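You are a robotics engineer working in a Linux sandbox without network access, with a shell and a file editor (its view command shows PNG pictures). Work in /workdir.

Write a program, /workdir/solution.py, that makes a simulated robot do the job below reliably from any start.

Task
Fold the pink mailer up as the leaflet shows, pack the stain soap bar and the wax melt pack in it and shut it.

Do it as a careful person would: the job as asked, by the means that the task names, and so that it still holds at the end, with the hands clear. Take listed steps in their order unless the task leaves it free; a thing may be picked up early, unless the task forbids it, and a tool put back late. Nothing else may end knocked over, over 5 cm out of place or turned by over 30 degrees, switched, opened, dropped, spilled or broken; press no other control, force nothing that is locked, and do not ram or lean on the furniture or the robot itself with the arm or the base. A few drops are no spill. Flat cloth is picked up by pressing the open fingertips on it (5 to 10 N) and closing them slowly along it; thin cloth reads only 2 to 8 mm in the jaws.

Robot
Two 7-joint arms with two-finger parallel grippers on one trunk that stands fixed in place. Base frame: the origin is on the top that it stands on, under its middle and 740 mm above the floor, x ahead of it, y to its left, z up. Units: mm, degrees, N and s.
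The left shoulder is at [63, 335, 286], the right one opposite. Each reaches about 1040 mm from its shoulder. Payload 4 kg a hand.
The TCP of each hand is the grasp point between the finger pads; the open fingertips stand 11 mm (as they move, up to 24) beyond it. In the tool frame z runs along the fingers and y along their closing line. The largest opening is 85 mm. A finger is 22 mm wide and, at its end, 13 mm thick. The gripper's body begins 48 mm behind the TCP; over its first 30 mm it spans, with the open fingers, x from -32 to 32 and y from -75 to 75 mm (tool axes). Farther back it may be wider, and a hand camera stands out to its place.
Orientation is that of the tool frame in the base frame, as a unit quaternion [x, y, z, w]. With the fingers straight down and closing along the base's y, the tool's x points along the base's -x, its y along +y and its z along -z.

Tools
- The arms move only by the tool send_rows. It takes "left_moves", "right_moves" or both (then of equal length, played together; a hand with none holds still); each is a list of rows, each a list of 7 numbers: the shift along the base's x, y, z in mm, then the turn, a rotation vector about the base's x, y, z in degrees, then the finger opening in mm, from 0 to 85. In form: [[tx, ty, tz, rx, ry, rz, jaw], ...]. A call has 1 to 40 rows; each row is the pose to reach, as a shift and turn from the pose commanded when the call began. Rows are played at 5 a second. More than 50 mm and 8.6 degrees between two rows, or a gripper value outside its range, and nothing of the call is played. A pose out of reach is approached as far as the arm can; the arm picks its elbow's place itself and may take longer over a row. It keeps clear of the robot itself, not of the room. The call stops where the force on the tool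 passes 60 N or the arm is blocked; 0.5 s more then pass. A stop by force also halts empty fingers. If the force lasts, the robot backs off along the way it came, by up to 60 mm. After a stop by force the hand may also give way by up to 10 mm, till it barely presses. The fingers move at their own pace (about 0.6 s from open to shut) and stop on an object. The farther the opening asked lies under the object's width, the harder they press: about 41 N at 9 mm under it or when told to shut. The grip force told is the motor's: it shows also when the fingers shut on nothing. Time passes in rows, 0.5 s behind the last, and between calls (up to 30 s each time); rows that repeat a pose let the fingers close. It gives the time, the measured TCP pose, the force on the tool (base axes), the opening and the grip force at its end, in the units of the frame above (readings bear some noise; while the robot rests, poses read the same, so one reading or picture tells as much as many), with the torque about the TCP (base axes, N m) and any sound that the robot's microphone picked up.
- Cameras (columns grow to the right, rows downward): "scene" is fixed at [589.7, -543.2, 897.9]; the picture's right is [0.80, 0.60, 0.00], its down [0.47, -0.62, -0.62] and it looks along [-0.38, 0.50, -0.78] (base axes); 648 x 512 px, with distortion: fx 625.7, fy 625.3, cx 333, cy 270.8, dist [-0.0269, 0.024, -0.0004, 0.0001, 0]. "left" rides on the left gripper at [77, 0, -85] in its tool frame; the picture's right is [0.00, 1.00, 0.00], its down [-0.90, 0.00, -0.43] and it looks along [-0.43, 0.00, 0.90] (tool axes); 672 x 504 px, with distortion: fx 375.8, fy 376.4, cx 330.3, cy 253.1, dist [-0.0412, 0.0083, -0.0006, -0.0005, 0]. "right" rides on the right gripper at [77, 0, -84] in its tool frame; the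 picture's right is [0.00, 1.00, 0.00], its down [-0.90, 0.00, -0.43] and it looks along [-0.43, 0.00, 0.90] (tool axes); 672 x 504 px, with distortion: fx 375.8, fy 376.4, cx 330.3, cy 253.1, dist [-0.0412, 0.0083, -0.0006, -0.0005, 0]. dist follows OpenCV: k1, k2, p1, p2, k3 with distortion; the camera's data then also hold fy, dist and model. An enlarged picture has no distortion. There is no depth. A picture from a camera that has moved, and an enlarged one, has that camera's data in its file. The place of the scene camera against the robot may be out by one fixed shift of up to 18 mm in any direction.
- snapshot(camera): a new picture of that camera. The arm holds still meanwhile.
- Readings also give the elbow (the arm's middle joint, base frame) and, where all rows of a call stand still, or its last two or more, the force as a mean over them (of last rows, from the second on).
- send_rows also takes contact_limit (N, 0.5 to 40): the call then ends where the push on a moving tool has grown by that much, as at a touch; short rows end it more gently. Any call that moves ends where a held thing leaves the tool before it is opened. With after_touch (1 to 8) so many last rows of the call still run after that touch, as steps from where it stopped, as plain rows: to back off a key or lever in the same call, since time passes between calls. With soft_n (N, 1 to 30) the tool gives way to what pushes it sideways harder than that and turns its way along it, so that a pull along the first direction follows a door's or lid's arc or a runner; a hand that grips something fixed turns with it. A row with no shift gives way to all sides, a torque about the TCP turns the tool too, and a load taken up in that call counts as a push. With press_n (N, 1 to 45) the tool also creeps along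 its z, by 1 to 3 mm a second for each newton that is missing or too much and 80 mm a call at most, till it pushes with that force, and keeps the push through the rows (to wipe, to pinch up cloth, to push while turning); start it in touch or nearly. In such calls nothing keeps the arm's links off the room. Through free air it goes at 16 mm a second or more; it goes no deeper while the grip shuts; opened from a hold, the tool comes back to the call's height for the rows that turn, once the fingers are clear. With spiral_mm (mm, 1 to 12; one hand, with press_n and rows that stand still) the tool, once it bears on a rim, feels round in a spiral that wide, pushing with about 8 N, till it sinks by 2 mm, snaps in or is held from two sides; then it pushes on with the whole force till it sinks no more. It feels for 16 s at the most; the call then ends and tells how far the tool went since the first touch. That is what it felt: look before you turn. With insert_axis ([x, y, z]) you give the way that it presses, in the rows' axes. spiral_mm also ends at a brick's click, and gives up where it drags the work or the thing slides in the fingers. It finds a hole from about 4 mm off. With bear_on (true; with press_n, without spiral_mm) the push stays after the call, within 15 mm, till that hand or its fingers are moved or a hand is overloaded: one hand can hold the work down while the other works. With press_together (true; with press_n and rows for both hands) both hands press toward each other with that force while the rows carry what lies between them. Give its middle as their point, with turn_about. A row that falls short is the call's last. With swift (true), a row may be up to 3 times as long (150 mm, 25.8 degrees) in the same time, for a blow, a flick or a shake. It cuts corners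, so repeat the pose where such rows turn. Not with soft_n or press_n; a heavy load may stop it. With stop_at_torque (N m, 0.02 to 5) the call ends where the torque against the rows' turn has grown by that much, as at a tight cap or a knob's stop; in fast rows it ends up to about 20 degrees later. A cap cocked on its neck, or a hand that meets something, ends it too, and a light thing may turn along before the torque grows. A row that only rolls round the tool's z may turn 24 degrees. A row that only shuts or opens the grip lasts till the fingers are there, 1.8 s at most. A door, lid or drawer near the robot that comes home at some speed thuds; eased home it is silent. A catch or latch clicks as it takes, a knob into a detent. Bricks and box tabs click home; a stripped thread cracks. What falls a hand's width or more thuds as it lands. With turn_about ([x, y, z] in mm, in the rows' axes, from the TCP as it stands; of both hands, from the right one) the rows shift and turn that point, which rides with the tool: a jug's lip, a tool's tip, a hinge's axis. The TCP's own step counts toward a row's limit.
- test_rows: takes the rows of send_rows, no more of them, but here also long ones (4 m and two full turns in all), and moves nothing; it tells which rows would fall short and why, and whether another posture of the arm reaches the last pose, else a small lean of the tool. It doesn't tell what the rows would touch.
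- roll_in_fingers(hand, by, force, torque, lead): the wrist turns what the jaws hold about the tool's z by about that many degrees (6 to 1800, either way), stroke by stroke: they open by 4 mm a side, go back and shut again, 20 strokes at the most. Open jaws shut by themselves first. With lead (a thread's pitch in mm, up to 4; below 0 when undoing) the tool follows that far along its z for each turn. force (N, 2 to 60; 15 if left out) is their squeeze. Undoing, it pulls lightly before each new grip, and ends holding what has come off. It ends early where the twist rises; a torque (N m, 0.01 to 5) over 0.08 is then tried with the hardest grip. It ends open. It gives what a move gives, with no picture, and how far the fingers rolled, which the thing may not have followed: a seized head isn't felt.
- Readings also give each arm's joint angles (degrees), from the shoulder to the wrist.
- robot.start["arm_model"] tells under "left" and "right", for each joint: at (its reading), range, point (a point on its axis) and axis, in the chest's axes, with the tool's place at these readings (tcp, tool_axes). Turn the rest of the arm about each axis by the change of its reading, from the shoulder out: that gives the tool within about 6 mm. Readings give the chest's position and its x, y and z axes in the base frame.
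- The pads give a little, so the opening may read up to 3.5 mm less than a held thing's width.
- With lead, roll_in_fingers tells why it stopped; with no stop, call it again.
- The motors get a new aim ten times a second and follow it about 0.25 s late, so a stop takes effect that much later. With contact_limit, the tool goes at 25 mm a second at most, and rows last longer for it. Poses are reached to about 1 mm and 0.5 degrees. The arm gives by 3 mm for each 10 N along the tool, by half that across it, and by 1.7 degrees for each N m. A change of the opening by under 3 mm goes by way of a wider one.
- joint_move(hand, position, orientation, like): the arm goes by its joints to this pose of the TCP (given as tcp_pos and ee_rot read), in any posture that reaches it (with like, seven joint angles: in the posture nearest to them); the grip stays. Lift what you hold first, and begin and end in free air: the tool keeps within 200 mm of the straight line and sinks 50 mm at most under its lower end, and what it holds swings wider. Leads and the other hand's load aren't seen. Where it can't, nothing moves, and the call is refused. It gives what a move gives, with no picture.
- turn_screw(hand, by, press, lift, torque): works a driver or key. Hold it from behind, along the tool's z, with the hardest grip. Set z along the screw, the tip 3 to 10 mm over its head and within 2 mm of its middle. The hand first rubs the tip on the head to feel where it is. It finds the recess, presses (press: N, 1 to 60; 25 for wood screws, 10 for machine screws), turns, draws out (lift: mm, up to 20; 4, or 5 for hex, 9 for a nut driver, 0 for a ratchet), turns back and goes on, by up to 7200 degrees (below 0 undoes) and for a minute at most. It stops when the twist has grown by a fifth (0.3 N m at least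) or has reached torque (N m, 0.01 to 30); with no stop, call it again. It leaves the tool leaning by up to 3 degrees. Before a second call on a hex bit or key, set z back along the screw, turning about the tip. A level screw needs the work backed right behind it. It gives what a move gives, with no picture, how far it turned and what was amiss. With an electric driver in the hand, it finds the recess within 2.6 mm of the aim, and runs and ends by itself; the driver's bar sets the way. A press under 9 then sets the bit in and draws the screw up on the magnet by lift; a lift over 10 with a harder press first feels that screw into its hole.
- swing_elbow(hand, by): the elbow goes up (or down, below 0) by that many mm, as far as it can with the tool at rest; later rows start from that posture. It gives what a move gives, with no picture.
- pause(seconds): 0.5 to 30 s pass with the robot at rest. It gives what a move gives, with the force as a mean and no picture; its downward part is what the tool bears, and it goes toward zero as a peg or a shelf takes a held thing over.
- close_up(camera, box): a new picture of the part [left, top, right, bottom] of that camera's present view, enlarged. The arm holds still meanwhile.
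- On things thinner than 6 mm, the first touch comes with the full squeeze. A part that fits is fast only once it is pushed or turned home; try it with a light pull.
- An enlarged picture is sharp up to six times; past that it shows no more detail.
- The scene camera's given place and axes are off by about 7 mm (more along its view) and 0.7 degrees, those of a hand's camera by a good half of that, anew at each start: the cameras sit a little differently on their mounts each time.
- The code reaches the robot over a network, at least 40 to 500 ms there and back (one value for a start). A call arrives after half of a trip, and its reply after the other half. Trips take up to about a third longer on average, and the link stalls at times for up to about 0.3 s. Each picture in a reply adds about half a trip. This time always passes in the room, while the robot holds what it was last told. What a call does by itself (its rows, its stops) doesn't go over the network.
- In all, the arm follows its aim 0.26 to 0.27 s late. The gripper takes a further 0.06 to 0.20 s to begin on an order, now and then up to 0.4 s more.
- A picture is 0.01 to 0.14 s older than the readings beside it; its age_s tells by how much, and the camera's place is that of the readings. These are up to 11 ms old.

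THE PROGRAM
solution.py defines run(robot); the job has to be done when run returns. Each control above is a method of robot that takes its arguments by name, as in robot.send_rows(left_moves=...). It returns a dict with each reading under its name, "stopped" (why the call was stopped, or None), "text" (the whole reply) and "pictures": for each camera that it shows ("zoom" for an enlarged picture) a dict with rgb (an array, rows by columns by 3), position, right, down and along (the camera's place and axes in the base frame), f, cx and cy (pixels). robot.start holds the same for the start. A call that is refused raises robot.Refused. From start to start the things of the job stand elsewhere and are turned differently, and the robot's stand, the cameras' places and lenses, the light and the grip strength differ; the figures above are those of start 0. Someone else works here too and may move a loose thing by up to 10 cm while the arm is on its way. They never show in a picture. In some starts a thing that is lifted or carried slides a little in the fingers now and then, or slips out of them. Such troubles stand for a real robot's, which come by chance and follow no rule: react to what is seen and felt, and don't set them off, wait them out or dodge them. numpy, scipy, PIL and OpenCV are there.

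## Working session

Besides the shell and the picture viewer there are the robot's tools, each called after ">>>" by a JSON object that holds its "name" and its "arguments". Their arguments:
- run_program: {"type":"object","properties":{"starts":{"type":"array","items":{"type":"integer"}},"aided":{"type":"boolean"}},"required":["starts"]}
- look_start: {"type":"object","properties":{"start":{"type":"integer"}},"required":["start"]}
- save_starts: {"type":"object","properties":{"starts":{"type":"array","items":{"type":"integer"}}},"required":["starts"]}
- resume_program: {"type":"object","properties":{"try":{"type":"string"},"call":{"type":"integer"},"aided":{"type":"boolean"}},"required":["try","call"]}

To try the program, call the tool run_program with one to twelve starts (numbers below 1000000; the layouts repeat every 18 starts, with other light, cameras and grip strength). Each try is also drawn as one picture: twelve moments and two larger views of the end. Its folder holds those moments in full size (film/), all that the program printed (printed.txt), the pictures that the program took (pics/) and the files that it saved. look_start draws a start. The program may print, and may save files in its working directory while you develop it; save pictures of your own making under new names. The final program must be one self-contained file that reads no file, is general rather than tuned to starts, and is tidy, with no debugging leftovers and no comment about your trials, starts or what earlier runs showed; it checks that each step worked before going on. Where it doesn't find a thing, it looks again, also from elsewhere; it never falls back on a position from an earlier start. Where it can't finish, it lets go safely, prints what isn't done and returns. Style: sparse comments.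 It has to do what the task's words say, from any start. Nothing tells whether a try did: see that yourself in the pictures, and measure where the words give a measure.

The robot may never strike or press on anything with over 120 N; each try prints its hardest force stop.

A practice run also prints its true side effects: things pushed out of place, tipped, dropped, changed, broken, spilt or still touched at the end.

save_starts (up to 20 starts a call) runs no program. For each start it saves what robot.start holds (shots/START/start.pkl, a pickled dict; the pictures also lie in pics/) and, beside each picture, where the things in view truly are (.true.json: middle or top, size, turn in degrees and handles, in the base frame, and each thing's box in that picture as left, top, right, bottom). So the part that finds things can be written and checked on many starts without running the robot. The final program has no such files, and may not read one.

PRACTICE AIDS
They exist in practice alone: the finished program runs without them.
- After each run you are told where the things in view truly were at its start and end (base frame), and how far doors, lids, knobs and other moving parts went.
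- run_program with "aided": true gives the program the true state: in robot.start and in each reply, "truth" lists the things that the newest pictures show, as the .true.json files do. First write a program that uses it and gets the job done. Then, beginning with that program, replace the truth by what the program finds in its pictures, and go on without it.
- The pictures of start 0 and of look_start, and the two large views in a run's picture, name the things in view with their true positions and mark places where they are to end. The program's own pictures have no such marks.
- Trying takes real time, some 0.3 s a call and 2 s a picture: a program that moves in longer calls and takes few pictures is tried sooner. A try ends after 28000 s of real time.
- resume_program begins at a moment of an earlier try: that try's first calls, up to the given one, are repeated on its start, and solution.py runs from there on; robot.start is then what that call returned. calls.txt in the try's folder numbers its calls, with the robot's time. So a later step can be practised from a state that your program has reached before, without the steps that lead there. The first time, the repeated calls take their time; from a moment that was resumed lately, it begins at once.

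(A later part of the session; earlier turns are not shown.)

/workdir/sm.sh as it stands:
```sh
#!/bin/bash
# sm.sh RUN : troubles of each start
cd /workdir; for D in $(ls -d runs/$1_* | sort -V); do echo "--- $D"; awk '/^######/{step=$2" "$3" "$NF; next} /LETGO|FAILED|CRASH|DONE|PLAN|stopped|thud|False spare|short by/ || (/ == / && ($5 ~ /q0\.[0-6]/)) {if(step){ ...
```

>>> {"name": "run_program", "arguments": {"starts": [55,42,61,53,47,50,36,38,41], "aided": true}}

```text
start 55: the program ran to its end; ended at 1081 s after 640 calls; force stops 0; side effects: none; picture: runs/089_start55/film.png
truly, at the start (base frame, mm): pink mailer middle [183.0, -58.0, 2.0], turned -138.0 degrees; stain soap bar middle [220.0, -491.0, 10.0], turned 170.0 degrees; pink mailer inside top [185.0, -61.0, 3.0], turned -138.0 degrees; wax melt pack middle [11.0, 214.0, 10.0], turned -128.0 degrees; leaflet middle [537.0, -120.0, 133.0], turned -95.0 degrees; pink mailer left back ear middle [333.0, -44.0, 2.0], turned to 0.0 degrees (shut 90.0, open 0.0); pink mailer left wall top middle [306.0, 52.0, 2.0], turned to 0.0 degrees (shut 90.0, open 0.0); pink mailer left inner wall middle [332.0, 75.0, 2.0], turned to 0.0 degrees (shut 90.0, open 0.0); pink mailer left lid wing middle [385.0, -119.0, 2.0], turned to 0.0 degrees (shut 90.0, open 0.0); pink mailer left outer wall middle [280.0, 29.0, 2.0], turned to -0.0 degrees (shut 90.0, open 0.0); pink mailer back wall middle [243.0, -126.0, 2.0], turned to -0.0 degrees (shut 90.0, open 0.0); pink mailer lid middle [302.0, -192.0, 2.0], turned to -0.0 degrees (shut 90.0, open 0.0); pink mailer left front ear middle [214.0, 89.0, 2.0], turned to -0.0 degrees (shut 90.0, open 0.0); pink mailer tuck flap middle [359.0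, -256.0, 2.0], turned to -0.0 degrees (shut 90.0, open 0.0); pink mailer front wall middle [123.0, 10.0, 2.0], turned to 0.0 degrees (shut 90.0, open 0.0); pink mailer right back ear middle [151.0, -205.0, 2.0], turned to 0.0 degrees (shut 90.0, open 0.0)
truly, at the end (base frame, mm): pink mailer middle [302.0, -243.0, 2.0], turned 89.0 degrees; pink mailer right wall top middle [305.0, -147.0, 64.0], turned to 94.2 degrees (shut 90.0, open 0.0); pink mailer left wall top middle [300.0, -338.0, 64.0], turned to 93.4 degrees (shut 90.0, open 0.0); pink mailer right front ear middle [338.0, -148.0, 32.0], turned to 89.5 degrees (shut 90.0, open 0.0); pink mailer right outer wall middle [305.0, -144.0, 33.0], turned to 89.6 degrees (shut 90.0, open 0.0); pink mailer left front ear middle [334.0, -338.0, 32.0], turned to 89.5 degrees (shut 90.0, open 0.0); pink mailer right lid wing middle [304.0, -155.0, 39.0], turned to 89.0 degrees (shut 90.0, open 0.0); pink mailer left outer wall middle [300.0, -341.0, 33.0], turned to 89.6 degrees (shut 90.0, open 0.0); pink mailer right inner wall middle [304.0, -151.0, 33.0], turned to 85.2 degrees (shut 90.0, open 0.0); pink mailer left lid wing middle [300.0, -330.0, 39.0], turned to 89.0 degrees (shut 90.0, open 0.0); pink mailer left inner wall middle [300.0, -334.0, 33.0], turned to 85.9 degrees (shut 90.0, open 0.0); leaflet middle [539.0, -120.0, 133.0], turned -94.0 degrees; pink mailer lid middle [302.0, -242.0, 62.0], turned to 91.1 degrees (shut 90.0, open 0.0); pink mailer front wall middle [362.0, -244.0, 33.0], turned to 89.1 degrees (shut 90.0, open 0.0); pink mailer tuck flap middle [359.0, -244.0, 32.0], turned to 88.5 degrees (shut 90.0, open 0.0); pink mailer back wall middle [244.0, -241.0, 33.0], turned to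 91.2 degrees (shut 90.0, open 0.0)
truly, parts that move: pink mailer left back ear turns from 90 (shut) to 0 (open) degrees: 0 at the start, -10.8 to 172 on the way, 89.5 at the end; pink mailer left wall top turns from 90 (shut) to 0 (open) degrees: 0 at the start, -3.6 to 96.2 on the way, 93.4 at the end; pink mailer left inner wall turns from 90 (shut) to 0 (open) degrees: 0 at the start, 0 to 110.7 on the way, 85.9 at the end; pink mailer left lid wing turns from 90 (shut) to 0 (open) degrees: 0 at the start, -0.4 to 103 on the way, 89 at the end; pink mailer left outer wall turns from 90 (shut) to 0 (open) degrees: -0 at the start, -1.1 to 90.5 on the way, 89.6 at the end; pink mailer back wall turns from 90 (shut) to 0 (open) degrees: -0 at the start, -0 to 142.6 on the way, 91.2 at the end; pink mailer lid turns from 90 (shut) to 0 (open) degrees: -0 at the start, -19 to 91.1 on the way, 91.1 at the end; pink mailer left front ear turns from 90 (shut) to 0 (open) degrees: -0 at the start, -7.7 to 172 on the way, 89.5 at the end
DONE 640 1081 cpu 258

start 42: the program ran to its end; ended at 1029 s after 613 calls; force stops 0; side effects: none; picture: runs/089_start42/film.png
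truly, at the start (base frame, mm): pink mailer middle [258.0, -431.0, 2.0], turned -47.0 degrees; stain soap bar middle [497.0, -502.0, 10.0], turned 24.0 degrees; pink mailer inside top [261.0, -429.0, 3.0], turned -47.0 degrees; wax melt pack middle [120.0, -111.0, 10.0], turned 130.0 degrees; leaflet middle [583.0, -130.0, 133.0], turned -38.0 degrees; pink mailer right back ear middle [406.0, -459.0, 2.0], turned to 0.0 degrees (shut 90.0, open 0.0); pink mailer right outer wall middle [347.0, -526.0, 2.0], turned to -0.0 degrees (shut 90.0, open 0.0); pink mailer right wall top middle [371.0, -552.0, 2.0], turned to 0.0 degrees (shut 90.0, open 0.0); pink mailer right inner wall middle [395.0, -577.0, 2.0], turned to 0.0 degrees (shut 90.0, open 0.0); pink mailer right lid wing middle [465.0, -388.0, 2.0], turned to 0.0 degrees (shut 90.0, open 0.0); pink mailer back wall middle [324.0, -369.0, 2.0], turned to -0.0 degrees (shut 90.0, open 0.0); pink mailer right front ear middle [276.0, -581.0, 2.0], turned to -0.0 degrees (shut 90.0, open 0.0); pink mailer lid middle [389.0, -308.0, 2.0], turned to -0.0 degrees (shut 90.0, open 0.0); pink mailer front wall middle [192.0, -493.0, 2.0], turned to 0.0 degrees (shut 90.0, open 0.0); pink mailer tuck flap middle [451.0, -250.0, 2.0], turned to -0.0 degrees (shut 90.0, open 0.0); pink mailer left back ear middle [240.0, -282.0, 2.0], turned to 0.0 degrees (shut 90.0, open 0.0)
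truly, at the end (base frame, mm): pink mailer right wall top middle [367.0, -270.0, 64.0], turned to 93.2 degrees (shut 90.0, open 0.0); pink mailer left wall top middle [282.0, -441.0, 64.0], turned to 93.7 degrees (shut 90.0, open 0.0); pink mailer right front ear middle [396.0, -285.0, 32.0], turned to 89.5 degrees (shut 90.0, open 0.0); pink mailer right outer wall middle [368.0, -267.0, 33.0], turned to 89.6 degrees (shut 90.0, open 0.0); pink mailer left front ear middle [312.0, -455.0, 32.0], turned to 89.5 degrees (shut 90.0, open 0.0); pink mailer right lid wing middle [363.0, -277.0, 39.0], turned to 89.0 degrees (shut 90.0, open 0.0); leaflet middle [583.0, -130.0, 133.0], turned -38.0 degrees; pink mailer left outer wall middle [281.0, -443.0, 33.0], turned to 89.6 degrees (shut 90.0, open 0.0); pink mailer right inner wall middle [365.0, -273.0, 33.0], turned to 86.2 degrees (shut 90.0, open 0.0); pink mailer left lid wing middle [285.0, -433.0, 39.0], turned to 89.0 degrees (shut 90.0, open 0.0); pink mailer left inner wall middle [284.0, -437.0, 33.0], turned to 85.6 degrees (shut 90.0, open 0.0); pink mailer lid middle [324.0, -355.0, 62.0], turned to 91.1 degrees (shut 90.0, open 0.0); pink mailer front wall middle [378.0, -382.0, 33.0], turned to 89.1 degrees (shut 90.0, open 0.0); pink mailer tuck flap middle [375.0, -380.0, 32.0], turned to 88.5 degrees (shut 90.0, open 0.0); pink mailer back wall middle [272.0, -329.0, 33.0], turned to 91.2 degrees (shut 90.0, open 0.0)
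truly, parts that move: pink mailer right back ear turns from 90 (shut) to 0 (open) degrees: 0 at the start, -11.9 to 131.7 on the way, 89.5 at the end; pink mailer right outer wall turns from 90 (shut) to 0 (open) degrees: -0 at the start, -1 to 90.4 on the way, 89.6 at the end; pink mailer right wall top turns from 90 (shut) to 0 (open) degrees: 0 at the start, -3.1 to 97.8 on the way, 93.2 at the end; pink mailer right inner wall turns from 90 (shut) to 0 (open) degrees: 0 at the start, -1.1 to 109.7 on the way, 86.2 at the end; pink mailer right lid wing turns from 90 (shut) to 0 (open) degrees: 0 at the start, 0 to 103.1 on the way, 89 at the end; pink mailer back wall turns from 90 (shut) to 0 (open) degrees: -0 at the start, -0 to 143.4 on the way, 91.2 at the end; pink mailer right front ear turns from 90 (shut) to 0 (open) degrees: -0 at the start, -10.1 to 134.8 on the way, 89.5 at the end; pink mailer lid turns from 90 (shut) to 0 (open) degrees: -0 at the start, -17.6 to 91.1 on the way, 91.1 at the end
DONE 613 1028 cpu 295

start 61: the program ran to its end; ended at 1173 s after 615 calls; force stops 0; side effects: none; picture: runs/089_start61/film.png
truly, at the start (base frame, mm): pink mailer middle [45.0, 167.0, 2.0], turned -93.0 degrees; stain soap bar middle [143.0, -221.0, 10.0], turned -158.0 degrees; pink mailer inside top [49.0, 167.0, 3.0], turned -93.0 degrees; wax melt pack middle [238.0, 471.0, 10.0], turned -9.0 degrees; pen pot middle [530.0, 750.0, 49.0], turned -82.0 degrees; pink mailer tuck flap middle [310.0, 154.0, 2.0], turned to -0.0 degrees (shut 90.0, open 0.0); leaflet middle [435.0, 267.0, 133.0], turned -88.0 degrees; pink mailer right lid wing middle [220.0, 48.0, 2.0], turned to 0.0 degrees (shut 90.0, open 0.0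); pink mailer lid middle [225.0, 158.0, 2.0], turned to -0.0 degrees (shut 90.0, open 0.0); pink mailer right back ear middle [128.0, 42.0, 2.0], turned to 0.0 degrees (shut 90.0, open 0.0); pink mailer back wall middle [136.0, 163.0, 2.0], turned to -0.0 degrees (shut 90.0, open 0.0); pink mailer left lid wing middle [231.0, 268.0, 2.0], turned to 0.0 degrees (shut 90.0, open 0.0); pink mailer right outer wall middle [39.0, 37.0, 2.0], turned to -0.0 degrees (shut 90.0, open 0.0); pink mailer right inner wall middle [35.0, -32.0, 2.0], turned to 0.0 degrees (shut 90.0, open 0.0); pink mailer left back ear middle [140.0, 284.0, 2.0], turned to 0.0 degrees (shut 90.0, open 0.0)
truly, at the end (base frame, mm): pink mailer right wall top middle [315.0, -173.0, 64.0], turned to 93.7 degrees (shut 90.0, open 0.0); pink mailer left wall top middle [289.0, -362.0, 64.0], turned to 93.5 degrees (shut 90.0, open 0.0); pink mailer left front ear middle [322.0, -366.0, 32.0], turned to 89.5 degrees (shut 90.0, open 0.0); pink mailer right outer wall middle [315.0, -170.0, 33.0], turned to 89.6 degrees (shut 90.0, open 0.0); pink mailer right front ear middle [348.0, -178.0, 32.0], turned to 89.5 degrees (shut 90.0, open 0.0); pink mailer left outer wall middle [289.0, -365.0, 33.0], turned to 89.6 degrees (shut 90.0, open 0.0); pink mailer right lid wing middle [313.0, -181.0, 39.0], turned to 89.0 degrees (shut 90.0, open 0.0); pink mailer left lid wing middle [290.0, -354.0, 39.0], turned to 89.0 degrees (shut 90.0, open 0.0); pink mailer right inner wall middle [314.0, -177.0, 33.0], turned to 85.6 degrees (shut 90.0, open 0.0); pink mailer left inner wall middle [290.0, -358.0, 33.0], turned to 85.9 degrees (shut 90.0, open 0.0); pink mailer lid middle [302.0, -268.0, 62.0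], turned to 91.1 degrees (shut 90.0, open 0.0); pink mailer front wall middle [361.0, -276.0, 33.0], turned to 89.1 degrees (shut 90.0, open 0.0); pink mailer tuck flap middle [358.0, -275.0, 32.0], turned to 88.5 degrees (shut 90.0, open 0.0); pink mailer back wall middle [244.0, -260.0, 33.0], turned to 91.2 degrees (shut 90.0, open 0.0); leaflet middle [435.0, 267.0, 133.0], turned -88.0 degrees
truly, parts that move: pink mailer tuck flap turns from 90 (shut) to 0 (open) degrees: -0 at the start, -0 to 116.7 on the way, 88.5 at the end; pink mailer right lid wing turns from 90 (shut) to 0 (open) degrees: 0 at the start, -0.1 to 103.7 on the way, 89 at the end; pink mailer lid turns from 90 (shut) to 0 (open) degrees: -0 at the start, -17.4 to 91.1 on the way, 91.1 at the end; pink mailer right back ear turns from 90 (shut) to 0 (open) degrees: 0 at the start, -10.6 to 132.5 on the way, 89.5 at the end; pink mailer back wall turns from 90 (shut) to 0 (open) degrees: -0 at the start, -0.1 to 142.3 on the way, 91.2 at the end; pink mailer left lid wing turns from 90 (shut) to 0 (open) degrees: 0 at the start, 0 to 103.1 on the way, 89 at the end; pink mailer right outer wall turns from 90 (shut) to 0 (open) degrees: -0 at the start, -0.8 to 90.4 on the way, 89.6 at the end; pink mailer right inner wall turns from 90 (shut) to 0 (open) degrees: 0 at the start, -7.8 to 109.7 on the way, 85.6 at the end
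DONE 615 1172 cpu 338

start 53: the program ran to its end; ended at 1280 s after 676 calls; force stops 0; side effects: parcel pen pot was pushed out of place; picture: runs/089_start53/film.png
truly, at the start (base frame, mm): pink mailer middle [56.0, -164.0, 2.0], turned -89.0 degrees; stain soap bar middle [229.0, -371.0, 10.0], turned 148.0 degrees; wax melt pack middle [189.0, 110.0, 10.0], turned 89.0 degrees; leaflet middle [528.0, -121.0, 133.0], turned -97.0 degrees; pink mailer tuck flap middle [321.0, -158.0, 2.0], turned to -0.0 degrees (shut 90.0, open 0.0); pink mailer left lid wing middle [234.0, -49.0, 2.0], turned to 0.0 degrees (shut 90.0, open 0.0); pink mailer lid middle [235.0, -160.0, 2.0], turned to -0.0 degrees (shut 90.0, open 0.0); pink mailer left back ear middle [143.0, -41.0, 2.0], turned to 0.0 degrees (shut 90.0, open 0.0); pink mailer back wall middle [147.0, -162.0, 2.0], turned to -0.0 degrees (shut 90.0, open 0.0); pink mailer right lid wing middle [238.0, -270.0, 2.0], turned to 0.0 degrees (shut 90.0, open 0.0); pink mailer left outer wall middle [53.0, -34.0, 2.0], turned to -0.0 degrees (shut 90.0, open 0.0); pink mailer right back ear middle [148.0, -283.0, 2.0], turned to 0.0 degrees (shut 90.0, open 0.0); pink mailer left wall top middle [52.0, 1.0, 2.0], turned to 0.0 degrees (shut 90.0, open 0.0); pink mailer left inner wall middle [52.0, 36.0, 2.0], turned to 0.0 degrees (shut 90.0, open 0.0)
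truly, at the end (base frame, mm): pink mailer left wall top middle [287.0, -8.0, 64.0], turned to 94.1 degrees (shut 90.0, open 0.0); pink mailer right wall top middle [286.0, 183.0, 64.0], turned to 94.0 degrees (shut 90.0, open 0.0); pink mailer left front ear middle [320.0, -8.0, 32.0], turned to 89.5 degrees (shut 90.0, open 0.0); pink mailer left outer wall middle [287.0, -11.0, 33.0], turned to 89.6 degrees (shut 90.0, open 0.0); pink mailer right front ear middle [319.0, 183.0, 32.0], turned to 89.5 degrees (shut 90.0, open 0.0); pink mailer left lid wing middle [286.0, 0.0, 39.0], turned to 89.0 degrees (shut 90.0, open 0.0); pink mailer right outer wall middle [286.0, 186.0, 33.0], turned to 89.6 degrees (shut 90.0, open 0.0); pink mailer left inner wall middle [287.0, -4.0, 33.0], turned to 85.3 degrees (shut 90.0, open 0.0); pink mailer right lid wing middle [286.0, 175.0, 39.0], turned to 89.0 degrees (shut 90.0, open 0.0); pink mailer right inner wall middle [286.0, 179.0, 33.0], turned to 85.4 degrees (shut 90.0, open 0.0); leaflet middle [528.0, -121.0, 133.0], turned -97.0 degrees; pink mailer lid middle [286.0, 87.0, 62.0], turned to 91.1 degrees (shut 90.0, open 0.0); pink mailer front wall middle [346.0, 88.0, 33.0], turned to 88.9 degrees (shut 90.0, open 0.0); pink mailer tuck flap middle [343.0, 88.0, 32.0], turned to 88.5 degrees (shut 90.0, open 0.0); pink mailer back wall middle [228.0, 87.0, 33.0], turned to 91.2 degrees (shut 90.0, open 0.0)
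truly, parts that move: pink mailer tuck flap turns from 90 (shut) to 0 (open) degrees: -0 at the start, -0 to 114.7 on the way, 88.5 at the end; pink mailer left lid wing turns from 90 (shut) to 0 (open) degrees: 0 at the start, 0 to 103.6 on the way, 89 at the end; pink mailer lid turns from 90 (shut) to 0 (open) degrees: -0 at the start, -17.3 to 91.1 on the way, 91.1 at the end; pink mailer left back ear turns from 90 (shut) to 0 (open) degrees: 0 at the start, -10.2 to 172 on the way, 89.5 at the end; pink mailer back wall turns from 90 (shut) to 0 (open) degrees: -0 at the start, -0 to 142.2 on the way, 91.2 at the end; pink mailer right lid wing turns from 90 (shut) to 0 (open) degrees: 0 at the start, 0 to 104 on the way, 89 at the end; pink mailer left outer wall turns from 90 (shut) to 0 (open) degrees: -0 at the start, -0.1 to 90.5 on the way, 89.6 at the end; pink mailer right back ear turns from 90 (shut) to 0 (open) degrees: 0 at the start, -10.2 to 133.1 on the way, 89.5 at the end
DONE 676 1279 cpu 332

start 47: the program ran to its end; ended at 992 s after 500 calls; force stops 0; side effects: none; picture: runs/089_start47/film.png
truly, at the start (base frame, mm): pink mailer middle [505.0, 193.0, 2.0], turned 56.0 degrees; stain soap bar middle [678.0, 457.0, 10.0], turned 158.0 degrees; pink mailer inside top [502.0, 195.0, 3.0], turned 56.0 degrees; wax melt pack middle [310.0, -65.0, 10.0], turned 175.0 degrees; leaflet middle [300.0, 555.0, 133.0], turned 42.0 degrees; pink mailer right lid wing middle [418.0, 385.0, 2.0], turned to 0.0 degrees (shut 90.0, open 0.0); pink mailer right back ear middle [500.0, 343.0, 2.0], turned to 0.0 degrees (shut 90.0, open 0.0); pink mailer lid middle [357.0, 294.0, 2.0], turned to -0.0 degrees (shut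 90.0, open 0.0); pink mailer left inner wall middle [393.0, 28.0, 2.0], turned to 0.0 degrees (shut 90.0, open 0.0); pink mailer back wall middle [430.0, 244.0, 2.0], turned to -0.0 degrees (shut 90.0, open 0.0); pink mailer tuck flap middle [286.0, 342.0, 2.0], turned to -0.0 degrees (shut 90.0, open 0.0); pink mailer right wall top middle [598.0, 329.0, 2.0], turned to 0.0 degrees (shut 90.0, open 0.0); pink mailer right outer wall middle [578.0, 300.0, 2.0], turned to -0.0 degrees (shut 90.0, open 0.0); pink mailer right inner wall middle [617.0, 357.0, 2.0], turned to 0.0 degrees (shut 90.0, open 0.0); pink mailer left wall top middle [412.0, 57.0, 2.0], turned to 0.0 degrees (shut 90.0, open 0.0); pink mailer left outer wall middle [432.0, 85.0, 2.0], turned to -0.0 degrees (shut 90.0, open 0.0)
truly, at the end (base frame, mm): pink mailer left wall top middle [396.0, -35.0, 64.0], turned to 93.1 degrees (shut 90.0, open 0.0); pink mailer right wall top middle [456.0, 145.0, 64.0], turned to 93.9 degrees (shut 90.0, open 0.0); pink mailer left outer wall middle [395.0, -38.0, 33.0], turned to 89.6 degrees (shut 90.0, open 0.0); pink mailer left front ear middle [427.0, -46.0, 32.0], turned to 89.5 degrees (shut 90.0, open 0.0); pink mailer left lid wing middle [398.0, -28.0, 39.0], turned to 89.0 degrees (shut 90.0, open 0.0); pink mailer right front ear middle [488.0, 135.0, 32.0], turned to 89.5 degrees (shut 90.0, open 0.0); pink mailer left inner wall middle [397.0, -32.0, 33.0], turned to 86.2 degrees (shut 90.0, open 0.0); pink mailer right outer wall middle [457.0, 148.0, 33.0], turned to 89.6 degrees (shut 90.0, open 0.0); pink mailer right lid wing middle [453.0, 138.0, 39.0], turned to 89.0 degrees (shut 90.0, open 0.0); pink mailer right inner wall middle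 [455.0, 142.0, 33.0], turned to 85.4 degrees (shut 90.0, open 0.0); pink mailer lid middle [426.0, 55.0, 62.0], turned to 91.1 degrees (shut 90.0, open 0.0); pink mailer front wall middle [482.0, 36.0, 33.0], turned to 89.1 degrees (shut 90.0, open 0.0); pink mailer tuck flap middle [479.0, 37.0, 32.0], turned to 88.5 degrees (shut 90.0, open 0.0); pink mailer back wall middle [371.0, 73.0, 33.0], turned to 91.2 degrees (shut 90.0, open 0.0); leaflet middle [300.0, 555.0, 133.0], turned 42.0 degrees
truly, parts that move: pink mailer right lid wing turns from 90 (shut) to 0 (open) degrees: 0 at the start, 0 to 103.7 on the way, 89 at the end; pink mailer right back ear turns from 90 (shut) to 0 (open) degrees: 0 at the start, -12.7 to 131.4 on the way, 89.5 at the end; pink mailer lid turns from 90 (shut) to 0 (open) degrees: -0 at the start, -16.3 to 91.1 on the way, 91.1 at the end; pink mailer left inner wall turns from 90 (shut) to 0 (open) degrees: 0 at the start, 0 to 110.6 on the way, 86.2 at the end; pink mailer back wall turns from 90 (shut) to 0 (open) degrees: -0 at the start, -0 to 143.5 on the way, 91.2 at the end; pink mailer tuck flap turns from 90 (shut) to 0 (open) degrees: -0 at the start, -0 to 116.5 on the way, 88.5 at the end; pink mailer right wall top turns from 90 (shut) to 0 (open) degrees: 0 at the start, -3.6 to 95.4 on the way, 93.9 at the end; pink mailer right outer wall turns from 90 (shut) to 0 (open) degrees: -0 at the start, -0.1 to 90.4 on the way, 89.6 at the end
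DONE 500 990 cpu 185

start 50: the program ran to its end; ended at 831 s after 488 calls; force stops 0; side effects: none; picture: runs/089_start50/film.png
truly, at the start (base frame, mm): pink mailer middle [385.0, 151.0, 2.0], turned 6.0 degrees; stain soap bar middle [656.0, 528.0, 10.0], turned 117.0 degrees; pink mailer inside top [385.0, 154.0, 3.0], turned 6.0 degrees; wax melt pack middle [176.0, -29.0, 10.0], turned 12.0 degrees; leaflet middle [302.0, 579.0, 133.0], turned 34.0 degrees; pink mailer front wall middle [396.0, 61.0, 2.0], turned to 0.0 degrees (shut 90.0, open 0.0); pink mailer left front ear middle [275.0, 48.0, 2.0], turned to -0.0 degrees (shut 90.0, open 0.0); pink mailer right front ear middle [516.0, 76.0, 2.0], turned to -0.0 degrees (shut 90.0, open 0.0); pink mailer left outer wall middle [256.0, 136.0, 2.0], turned to -0.0 degrees (shut 90.0, open 0.0); pink mailer tuck flap middle [355.0, 414.0, 2.0], turned to -0.0 degrees (shut 90.0, open 0.0); pink mailer left wall top middle [222.0, 132.0, 2.0], turned to 0.0 degrees (shut 90.0, open 0.0); pink mailer right outer wall middle [515.0, 165.0, 2.0], turned to -0.0 degrees (shut 90.0, open 0.0); pink mailer back wall middle [375.0, 241.0, 2.0], turned to -0.0 degrees (shut 90.0, open 0.0); pink mailer left inner wall middle [188.0, 128.0, 2.0], turned to 0.0 degrees (shut 90.0, open 0.0); pink mailer right wall top middle [549.0, 169.0, 2.0], turned to 0.0 degrees (shut 90.0, open 0.0); pink mailer left back ear middle [255.0, 225.0, 2.0], turned to 0.0 degrees (shut 90.0, open 0.0)
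truly, at the end (base frame, mm): pink mailer middle [310.0, 24.0, 2.0], turned 89.0 degrees; stain soap bar middle [311.0, 62.0, 13.0], turned -179.0 degrees; wax melt pack middle [310.0, -9.0, 13.0], turned 0.0 degrees; pink mailer left wall top middle [308.0, -71.0, 64.0], turned to 93.0 degrees (shut 90.0, open 0.0); pink mailer right wall top middle [312.0, 119.0, 64.0], turned to 94.7 degrees (shut 90.0, open 0.0); pink mailer left front ear middle [343.0, -72.0, 34.0], turned to 89.5 degrees (shut 90.0, open 0.0); pink mailer left outer wall middle [308.0, -74.0, 33.0], turned to 89.6 degrees (shut 90.0, open 0.0); pink mailer left lid wing middle [308.0, -63.0, 39.0], turned to 89.0 degrees (shut 90.0, open 0.0); pink mailer right front ear middle [348.0, 119.0, 34.0], turned to 89.5 degrees (shut 90.0, open 0.0); pink mailer left inner wall middle [308.0, -67.0, 33.0], turned to 86.3 degrees (shut 90.0, open 0.0); pink mailer right outer wall middle [313.0, 123.0, 33.0], turned to 89.6 degrees (shut 90.0, open 0.0); pink mailer right lid wing middle [312.0, 112.0, 39.0], turned to 89.0 degrees (shut 90.0, open 0.0); pink mailer right inner wall middle [312.0, 116.0, 33.0], turned to 84.6 degrees (shut 90.0, open 0.0); pink mailer lid middle [310.0, 24.0, 62.0], turned to 91.1 degrees (shut 90.0, open 0.0); pink mailer tuck flap middle [367.0, 23.0, 32.0], turned to 88.4 degrees (shut 90.0, open 0.0); pink mailer front wall middle [372.0, 23.0, 33.0], turned to 85.3 degrees (shut 90.0, open 0.0)
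truly, parts that move: pink mailer front wall turns from 90 (shut) to 0 (open) degrees: 0 at the start, -24.3 to 142.6 on the way, 85.3 at the end; pink mailer left front ear turns from 90 (shut) to 0 (open) degrees: -0 at the start, -8.9 to 172 on the way, 89.5 at the end; pink mailer right front ear turns from 90 (shut) to 0 (open) degrees: -0 at the start, -8.9 to 133.6 on the way, 89.5 at the end; pink mailer left outer wall turns from 90 (shut) to 0 (open) degrees: -0 at the start, -1.1 to 90.4 on the way, 89.6 at the end; pink mailer tuck flap turns from 90 (shut) to 0 (open) degrees: -0 at the start, -0 to 109.9 on the way, 88.4 at the end; pink mailer left wall top turns from 90 (shut) to 0 (open) degrees: 0 at the start, -3.4 to 98.6 on the way, 93 at the end; pink mailer right outer wall turns from 90 (shut) to 0 (open) degrees: -0 at the start, -0.6 to 90.4 on the way, 89.6 at the end; pink mailer back wall turns from 90 (shut) to 0 (open) degrees: -0 at the start, -0 to 143 on the way, 91.2 at the end
DONE 488 830 cpu 179

start 36: the program ran to its end; ended at 891 s after 495 calls; force stops 0; side effects: none; picture: runs/089_start36/film.png
truly, at the start (base frame, mm): pink mailer middle [222.0, -108.0, 2.0], turned 119.0 degrees; stain soap bar middle [91.0, 199.0, 10.0], turned 8.0 degrees; pink mailer inside top [218.0, -110.0, 3.0], turned 119.0 degrees; wax melt pack middle [199.0, -401.0, 10.0], turned 131.0 degrees; pink mailer front wall middle [301.0, -65.0, 2.0], turned to 0.0 degrees (shut 90.0, open 0.0); pink mailer left front ear middle [358.0, -171.0, 2.0], turned to -0.0 degrees (shut 90.0, open 0.0); pink mailer right front ear middle [241.0, 41.0, 2.0], turned to -0.0 degrees (shut 90.0, open 0.0); pink mailer left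 outer wall middle [284.0, -222.0, 2.0], turned to -0.0 degrees (shut 90.0, open 0.0); pink mailer left wall top middle [301.0, -253.0, 2.0], turned to 0.0 degrees (shut 90.0, open 0.0); pink mailer right outer wall middle [159.0, 6.0, 2.0], turned to -0.0 degrees (shut 90.0, open 0.0); pink mailer left inner wall middle [318.0, -283.0, 2.0], turned to 0.0 degrees (shut 90.0, open 0.0); pink mailer right wall top middle [142.0, 36.0, 2.0], turned to 0.0 degrees (shut 90.0, open 0.0); pink mailer back wall middle [142.0, -152.0, 2.0], turned to -0.0 degrees (shut 90.0, open 0.0); pink mailer left back ear middle [202.0, -257.0, 2.0], turned to 0.0 degrees (shut 90.0, open 0.0); pink mailer right inner wall middle [126.0, 66.0, 2.0], turned to 0.0 degrees (shut 90.0, open 0.0); pink mailer right back ear middle [85.0, -45.0, 2.0], turned to 0.0 degrees (shut 90.0, open 0.0)
truly, at the end (base frame, mm): pink mailer middle [301.0, -8.0, 2.0], turned 91.0 degrees; stain soap bar middle [299.0, -48.0, 13.0], turned -2.0 degrees; pink mailer left wall top middle [303.0, -104.0, 64.0], turned to 92.8 degrees (shut 90.0, open 0.0); pink mailer right wall top middle [299.0, 87.0, 64.0], turned to 94.3 degrees (shut 90.0, open 0.0); pink mailer right front ear middle [334.0, 87.0, 34.0], turned to 89.5 degrees (shut 90.0, open 0.0); pink mailer left front ear middle [338.0, -103.0, 34.0], turned to 89.5 degrees (shut 90.0, open 0.0); pink mailer left outer wall middle [303.0, -107.0, 33.0], turned to 89.6 degrees (shut 90.0, open 0.0); pink mailer left lid wing middle [302.0, -96.0, 39.0], turned to 89.0 degrees (shut 90.0, open 0.0); pink mailer right outer wall middle [299.0, 90.0, 33.0], turned to 89.6 degrees (shut 90.0, open 0.0); pink mailer right lid wing middle [299.0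, 79.0, 39.0], turned to 89.0 degrees (shut 90.0, open 0.0); pink mailer left inner wall middle [303.0, -100.0, 33.0], turned to 86.6 degrees (shut 90.0, open 0.0); pink mailer right inner wall middle [299.0, 83.0, 33.0], turned to 85.1 degrees (shut 90.0, open 0.0); pink mailer lid middle [301.0, -8.0, 62.0], turned to 91.1 degrees (shut 90.0, open 0.0); pink mailer front wall middle [362.0, -7.0, 33.0], turned to 85.2 degrees (shut 90.0, open 0.0); pink mailer tuck flap middle [357.0, -7.0, 32.0], turned to 88.4 degrees (shut 90.0, open 0.0); pink mailer back wall middle [243.0, -10.0, 33.0], turned to 91.2 degrees (shut 90.0, open 0.0)
truly, parts that move: pink mailer front wall turns from 90 (shut) to 0 (open) degrees: 0 at the start, -1 to 142.4 on the way, 85.2 at the end; pink mailer left front ear turns from 90 (shut) to 0 (open) degrees: -0 at the start, -8.6 to 172 on the way, 89.5 at the end; pink mailer right front ear turns from 90 (shut) to 0 (open) degrees: -0 at the start, -8.6 to 132.7 on the way, 89.5 at the end; pink mailer left outer wall turns from 90 (shut) to 0 (open) degrees: -0 at the start, -0.2 to 90.4 on the way, 89.6 at the end; pink mailer left wall top turns from 90 (shut) to 0 (open) degrees: 0 at the start, -3.9 to 98.4 on the way, 92.8 at the end; pink mailer right outer wall turns from 90 (shut) to 0 (open) degrees: -0 at the start, -0.1 to 90.4 on the way, 89.6 at the end; pink mailer left inner wall turns from 90 (shut) to 0 (open) degrees: 0 at the start, 0 to 111 on the way, 86.6 at the end; pink mailer right wall top turns from 90 (shut) to 0 (open) degrees: 0 at the start, -3.5 to 100.5 on the way, 94.3 at the end
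DONE 495 890 cpu 176

start 38: the program ran to its end; ended at 1008 s after 502 calls; force stops 0; side effects: none; picture: runs/089_start38/film.png
truly, at the start (base frame, mm): pink mailer middle [246.0, 224.0, 2.0], turned 102.0 degrees; stain soap bar middle [81.0, 579.0, 10.0], turned 163.0 degrees; pink mailer inside top [242.0, 223.0, 3.0], turned 102.0 degrees; wax melt pack middle [122.0, -31.0, 10.0], turned -111.0 degrees; pink mailer left front ear middle [357.0, 123.0, 2.0], turned to -0.0 degrees (shut 90.0, open 0.0); pink mailer left inner wall middle [286.0, 29.0, 2.0], turned to 0.0 degrees (shut 90.0, open 0.0); pink mailer left wall top middle [279.0, 63.0, 2.0], turned to 0.0 degrees (shut 90.0, open 0.0); pink mailer left outer wall middle [272.0, 97.0, 2.0], turned to -0.0 degrees (shut 90.0, open 0.0); pink mailer left back ear middle [183.0, 88.0, 2.0], turned to 0.0 degrees (shut 90.0, open 0.0); pink mailer front wall middle [334.0, 242.0, 2.0], turned to 0.0 degrees (shut 90.0, open 0.0); pink mailer back wall middle [157.0, 206.0, 2.0], turned to -0.0 degrees (shut 90.0, open 0.0); pink mailer left lid wing middle [91.0, 80.0, 2.0], turned to 0.0 degrees (shut 90.0, open 0.0); pink mailer right front ear middle [309.0, 361.0, 2.0], turned to -0.0 degrees (shut 90.0, open 0.0); pink mailer lid middle [70.0, 188.0, 2.0], turned to -0.0 degrees (shut 90.0, open 0.0); pink mailer right outer wall middle [220.0, 352.0, 2.0], turned to -0.0 degrees (shut 90.0, open 0.0); pink mailer right inner wall middle [206.0, 419.0, 2.0], turned to 0.0 degrees (shut 90.0, open 0.0)
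truly, at the end (base frame, mm): pink mailer middle [304.0, -21.0, 2.0], turned 92.0 degrees; stain soap bar middle [304.0, 18.0, 13.0], turned 4.0 degrees; wax melt pack middle [308.0, -53.0, 13.0], turned 3.0 degrees; pink mailer left wall top middle [308.0, -116.0, 64.0], turned to 92.8 degrees (shut 90.0, open 0.0); pink mailer right wall top middle [301.0, 74.0, 64.0], turned to 93.9 degrees (shut 90.0, open 0.0); pink mailer left front ear middle [343.0, -115.0, 34.0], turned to 89.5 degrees (shut 90.0, open 0.0); pink mailer left outer wall middle [308.0, -119.0, 33.0], turned to 89.6 degrees (shut 90.0, open 0.0); pink mailer right front ear middle [336.0, 76.0, 34.0], turned to 89.5 degrees (shut 90.0, open 0.0); pink mailer left lid wing middle [307.0, -108.0, 39.0], turned to 89.0 degrees (shut 90.0, open 0.0); pink mailer left inner wall middle [308.0, -112.0, 33.0], turned to 86.6 degrees (shut 90.0, open 0.0); pink mailer right outer wall middle [301.0, 78.0, 33.0], turned to 89.6 degrees (shut 90.0, open 0.0); pink mailer right lid wing middle [301.0, 67.0, 39.0], turned to 89.0 degrees (shut 90.0, open 0.0); pink mailer right inner wall middle [301.0, 71.0, 33.0], turned to 85.5 degrees (shut 90.0, open 0.0); pink mailer lid middle [304.0, -21.0, 62.0], turned to 91.1 degrees (shut 90.0, open 0.0); pink mailer tuck flap middle [361.0, -19.0, 32.0], turned to 88.4 degrees (shut 90.0, open 0.0); pink mailer front wall middle [366.0, -19.0, 33.0], turned to 85.0 degrees (shut 90.0, open 0.0)
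truly, parts that move: pink mailer left front ear turns from 90 (shut) to 0 (open) degrees: -0 at the start, -8.3 to 172 on the way, 89.5 at the end; pink mailer left inner wall turns from 90 (shut) to 0 (open) degrees: 0 at the start, -1.2 to 110.7 on the way, 86.6 at the end; pink mailer left wall top turns from 90 (shut) to 0 (open) degrees: 0 at the start, -3.8 to 94.1 on the way, 92.8 at the end; pink mailer left outer wall turns from 90 (shut) to 0 (open) degrees: -0 at the start, -0.3 to 90.4 on the way, 89.6 at the end; pink mailer left back ear turns from 90 (shut) to 0 (open) degrees: 0 at the start, -12.8 to 172 on the way, 89.5 at the end; pink mailer front wall turns from 90 (shut) to 0 (open) degrees: 0 at the start, -0.2 to 142.3 on the way, 85 at the end; pink mailer back wall turns from 90 (shut) to 0 (open) degrees: -0 at the start, -0.5 to 143.4 on the way, 91.2 at the end; pink mailer left lid wing turns from 90 (shut) to 0 (open) degrees: 0 at the start, 0 to 103.4 on the way, 89 at the end
DONE 502 1006 cpu 182

start 41: the program ran to its end; ended at 1044 s after 510 calls; force stops 0; side effects: none; picture: runs/089_start41/film.png
truly, at the start (base frame, mm): pink mailer middle [212.0, 4.0, 2.0], turned 62.0 degrees; pink mailer inside top [208.0, 6.0, 3.0], turned 62.0 degrees; wax melt pack middle [214.0, -266.0, 10.0], turned 76.0 degrees; pink mailer right inner wall middle [305.0, 180.0, 2.0], turned to 0.0 degrees (shut 90.0, open 0.0); pink mailer right wall top middle [289.0, 150.0, 2.0], turned to 0.0 degrees (shut 90.0, open 0.0); pink mailer right front ear middle [347.0, 70.0, 2.0], turned to -0.0 degrees (shut 90.0, open 0.0); pink mailer right outer wall middle [272.0, 119.0, 2.0], turned to -0.0 degrees (shut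 90.0, open 0.0); pink mailer left front ear middle [234.0, -145.0, 2.0], turned to -0.0 degrees (shut 90.0, open 0.0); pink mailer front wall middle [291.0, -38.0, 2.0], turned to 0.0 degrees (shut 90.0, open 0.0); pink mailer right back ear middle [190.0, 153.0, 2.0], turned to 0.0 degrees (shut 90.0, open 0.0)
truly, at the end (base frame, mm): pink mailer middle [307.0, -15.0, 2.0], turned 95.0 degrees; stain soap bar middle [303.0, 23.0, 13.0], turned -174.0 degrees; pink mailer left wall top middle [314.0, -110.0, 64.0], turned to 93.3 degrees (shut 90.0, open 0.0); pink mailer right wall top middle [299.0, 80.0, 64.0], turned to 93.7 degrees (shut 90.0, open 0.0); pink mailer left front ear middle [349.0, -107.0, 34.0], turned to 89.5 degrees (shut 90.0, open 0.0); pink mailer right front ear middle [334.0, 82.0, 34.0], turned to 89.5 degrees (shut 90.0, open 0.0); pink mailer left outer wall middle [314.0, -114.0, 33.0], turned to 89.6 degrees (shut 90.0, open 0.0); pink mailer left lid wing middle [313.0, -103.0, 39.0], turned to 89.0 degrees (shut 90.0, open 0.0); pink mailer right outer wall middle [299.0, 83.0, 33.0], turned to 89.6 degrees (shut 90.0, open 0.0); pink mailer left inner wall middle [314.0, -106.0, 33.0], turned to 86.1 degrees (shut 90.0, open 0.0); pink mailer right lid wing middle [299.0, 72.0, 39.0], turned to 89.0 degrees (shut 90.0, open 0.0); pink mailer right inner wall middle [299.0, 76.0, 33.0], turned to 85.7 degrees (shut 90.0, open 0.0); pink mailer lid middle [306.0, -15.0, 62.0], turned to 91.1 degrees (shut 90.0, open 0.0); pink mailer front wall middle [368.0, -11.0, 33.0], turned to 84.9 degrees (shut 90.0, open 0.0); pink mailer tuck flap middle [363.0, -11.0, 32.0], turned to 88.4 degrees (shut 90.0, open 0.0); pink mailer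 back wall middle [248.0, -20.0, 33.0], turned to 91.2 degrees (shut 90.0, open 0.0)
truly, parts that move: pink mailer right inner wall turns from 90 (shut) to 0 (open) degrees: 0 at the start, -0.5 to 110.5 on the way, 85.7 at the end; pink mailer right wall top turns from 90 (shut) to 0 (open) degrees: 0 at the start, -3.3 to 98.4 on the way, 93.7 at the end; pink mailer right front ear turns from 90 (shut) to 0 (open) degrees: -0 at the start, -8 to 132.2 on the way, 89.5 at the end; pink mailer right outer wall turns from 90 (shut) to 0 (open) degrees: -0 at the start, -0.1 to 90.4 on the way, 89.6 at the end; pink mailer left front ear turns from 90 (shut) to 0 (open) degrees: -0 at the start, -8 to 172 on the way, 89.5 at the end; pink mailer front wall turns from 90 (shut) to 0 (open) degrees: 0 at the start, -1.3 to 142.1 on the way, 84.9 at the end; pink mailer right back ear turns from 90 (shut) to 0 (open) degrees: 0 at the start, -12.6 to 132.7 on the way, 89.5 at the end; pink mailer back wall turns from 90 (shut) to 0 (open) degrees: -0 at the start, -0.5 to 143.5 on the way, 91.2 at the end
DONE 510 1042 cpu 182
```

```bash
cd /workdir; N=8 ./sm.sh 089 | cut -c1-200; grep leant runs/089*/log.txt | cut -c1-250; ls runs/089_start53 | grep -v fit_ | head -20
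```

```text
--- runs/089_start36
PLAN cpu 38 79 {walls: (300, 0, 90, 0), ears: (300, 0, 90, 0), sides: (300, 0, 90, 0), tilt: (374, 109, 99, 6), bend: (284, 17, 91, 12), shut: (284, 17, 91, 7)}
clear stain 74
    "stopped in row 7 (right hand): the force on the tool changed by as much as was asked; the commanded pose now lies on the rows line, as far along as the tool got"
pack wax 383
  == #403 purple 290,27,179 q0.63 s0.5 err10.1,-0.2 -0.2 tilt0 
shut  463
DONE
--- runs/089_start38
PLAN cpu 42 79 {walls: (300, 0, 90, 0), ears: (300, 0, 90, 0), sides: (300, 0, 90, 0), tilt: (360, 119, 101, 6), bend: (284, 17, 91, 12), shut: (284, 17, 91, 7)}
shut  470
DONE
--- runs/089_start41
PLAN cpu 42 81 {walls: (300, 0, 90, 0), ears: (300, 0, 90, 0), sides: (300, 0, 90, 0), tilt: (360, 119, 101, 6), bend: (284, 17, 91, 12), shut: (284, 17, 91, 6)}
shut  475
DONE
--- runs/089_start42
PLAN cpu 44 153 {walls: (357, -350, 135, 1), ears: (304, -388, 120, 2), sides: (343, -308, 135, 0), tilt: (479, -439, 99, 176), bend: (259, -259, 85, 1), shut: (319, -361
clear stain 58
    stopped in row 2 (right hand): the held thing left the tool; the commanded pose is now the measured one
LETGO 64 the right hand was stopped (stopped in row 2 (right hand): the held thing left the tool; the command clear, park, pick, move, require
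clear wax 90
    stopped in row 10 (left hand): the held thing left the tool; the commanded pose is now the measured one
LETGO 100 the left hand did not get to its place (stopped in row 10 (left hand): the held thing left the tool; clear, park, travel, require
pack stain 462
--- runs/089_start47
PLAN cpu 42 80 {walls: (382, 56, 74, 0), ears: (382, 56, 74, 1), sides: (382, 56, 74, 3), tilt: (440, 5, 74, 1), bend: (424, 60, 69, 2), shut: (424, 60, 69, 4)}
pack stain 365
  == #384 green 426,91,159 q0.54 s0.6 err6.7,-1.3 0.4 tilt0 
shut  467
DONE
--- runs/089_start50
PLAN cpu 39 80 {walls: (312, 39, 86, 0), ears: (312, 39, 86, 1), sides: (312, 39, 86, 3), tilt: (429, 52, 86, 2), bend: (283, 13, 91, 7), shut: (283, 13, 91, 15)}
pack wax 375
  == #396 purple 302,-5,177 q0.69 s0.6 err-4.5,-2.1 0.2 tilt0 
shut  455
DONE
--- runs/089_start53
PLAN cpu 50 103 {walls: (306, 205, 79, 0), ears: (283, 226, 72, 1), sides: (290, 209, 79, 57), tilt: (501, 364, 69, 0), bend: (280, 89, 91, 21), shut: (280, 89, 91, 31)}
first_side left 305
  == #337 pink 285,213,435 q0.61 s0.7 err0.8,5.9 -1.8 tilt0 
  == #337 pink 285,213,435 q0.61 s0.7 err0.5,5.7 -1.7 tilt0 F=71/73 B=79/66 rfe=64/70 rbe=70 lfe=66/68 lbe=70/67
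  == #337 pink 285,213,435 q0.61 s0.7 err0.7,6.1 -1.8 tilt0 
  == #340 pink 285,213,435 q0.60 s0.7 err0.1,5.5 -1.7 tilt0 
  == #340 pink 285,213,435 q0.62 s0.7 err0,5.8 -1.7 tilt0 F=71/73 B=77/66 rfe=69/70 rbe=68 lfe=66/68 lbe=68/67
  == #340 pink 285,213,435 q0.62 s0.7 err0.1,5.6 -1.7 tilt0 
--- runs/089_start55
  == #72 purple 430,-845,295 q0.00 s10.0 err576.5,982.2 63.0 tilt0 
PLAN cpu 49 132 {walls: (305, 200, 80, 0), ears: (284, 345, 91, 3), sides: (286, 209, 80, 77), tilt: (323, 153, 105, 107), bend: (257, -255, 87, 2), shut: (303, -245, 92,
shut  603
DONE
--- runs/089_start61
PLAN cpu 48 142 {walls: (318, -229, 92, 0), ears: (305, -256, 92, 21), sides: (306, -255, 100, 2), tilt: (323, -221, 56, 1), bend: (248, -196, 97, 6), shut: (302, -269, 8
pack wax 486
  == #510 purple 242,-172,185 q0.58 s0.6 err-6.5,0.6 0.4 tilt0 
shut  584
DONE
bad_337.pkl
bad_340.pkl
bad_343.pkl
bad_346.pkl
calls.txt
film
film.png
log.txt
pics
printed.txt
room.pkl
solution.py
state_072.pkl
state_087.pkl
state_168.pkl
state_193.pkl
state_237.pkl
state_282.pkl
state_305.pkl
state_353.pkl
```

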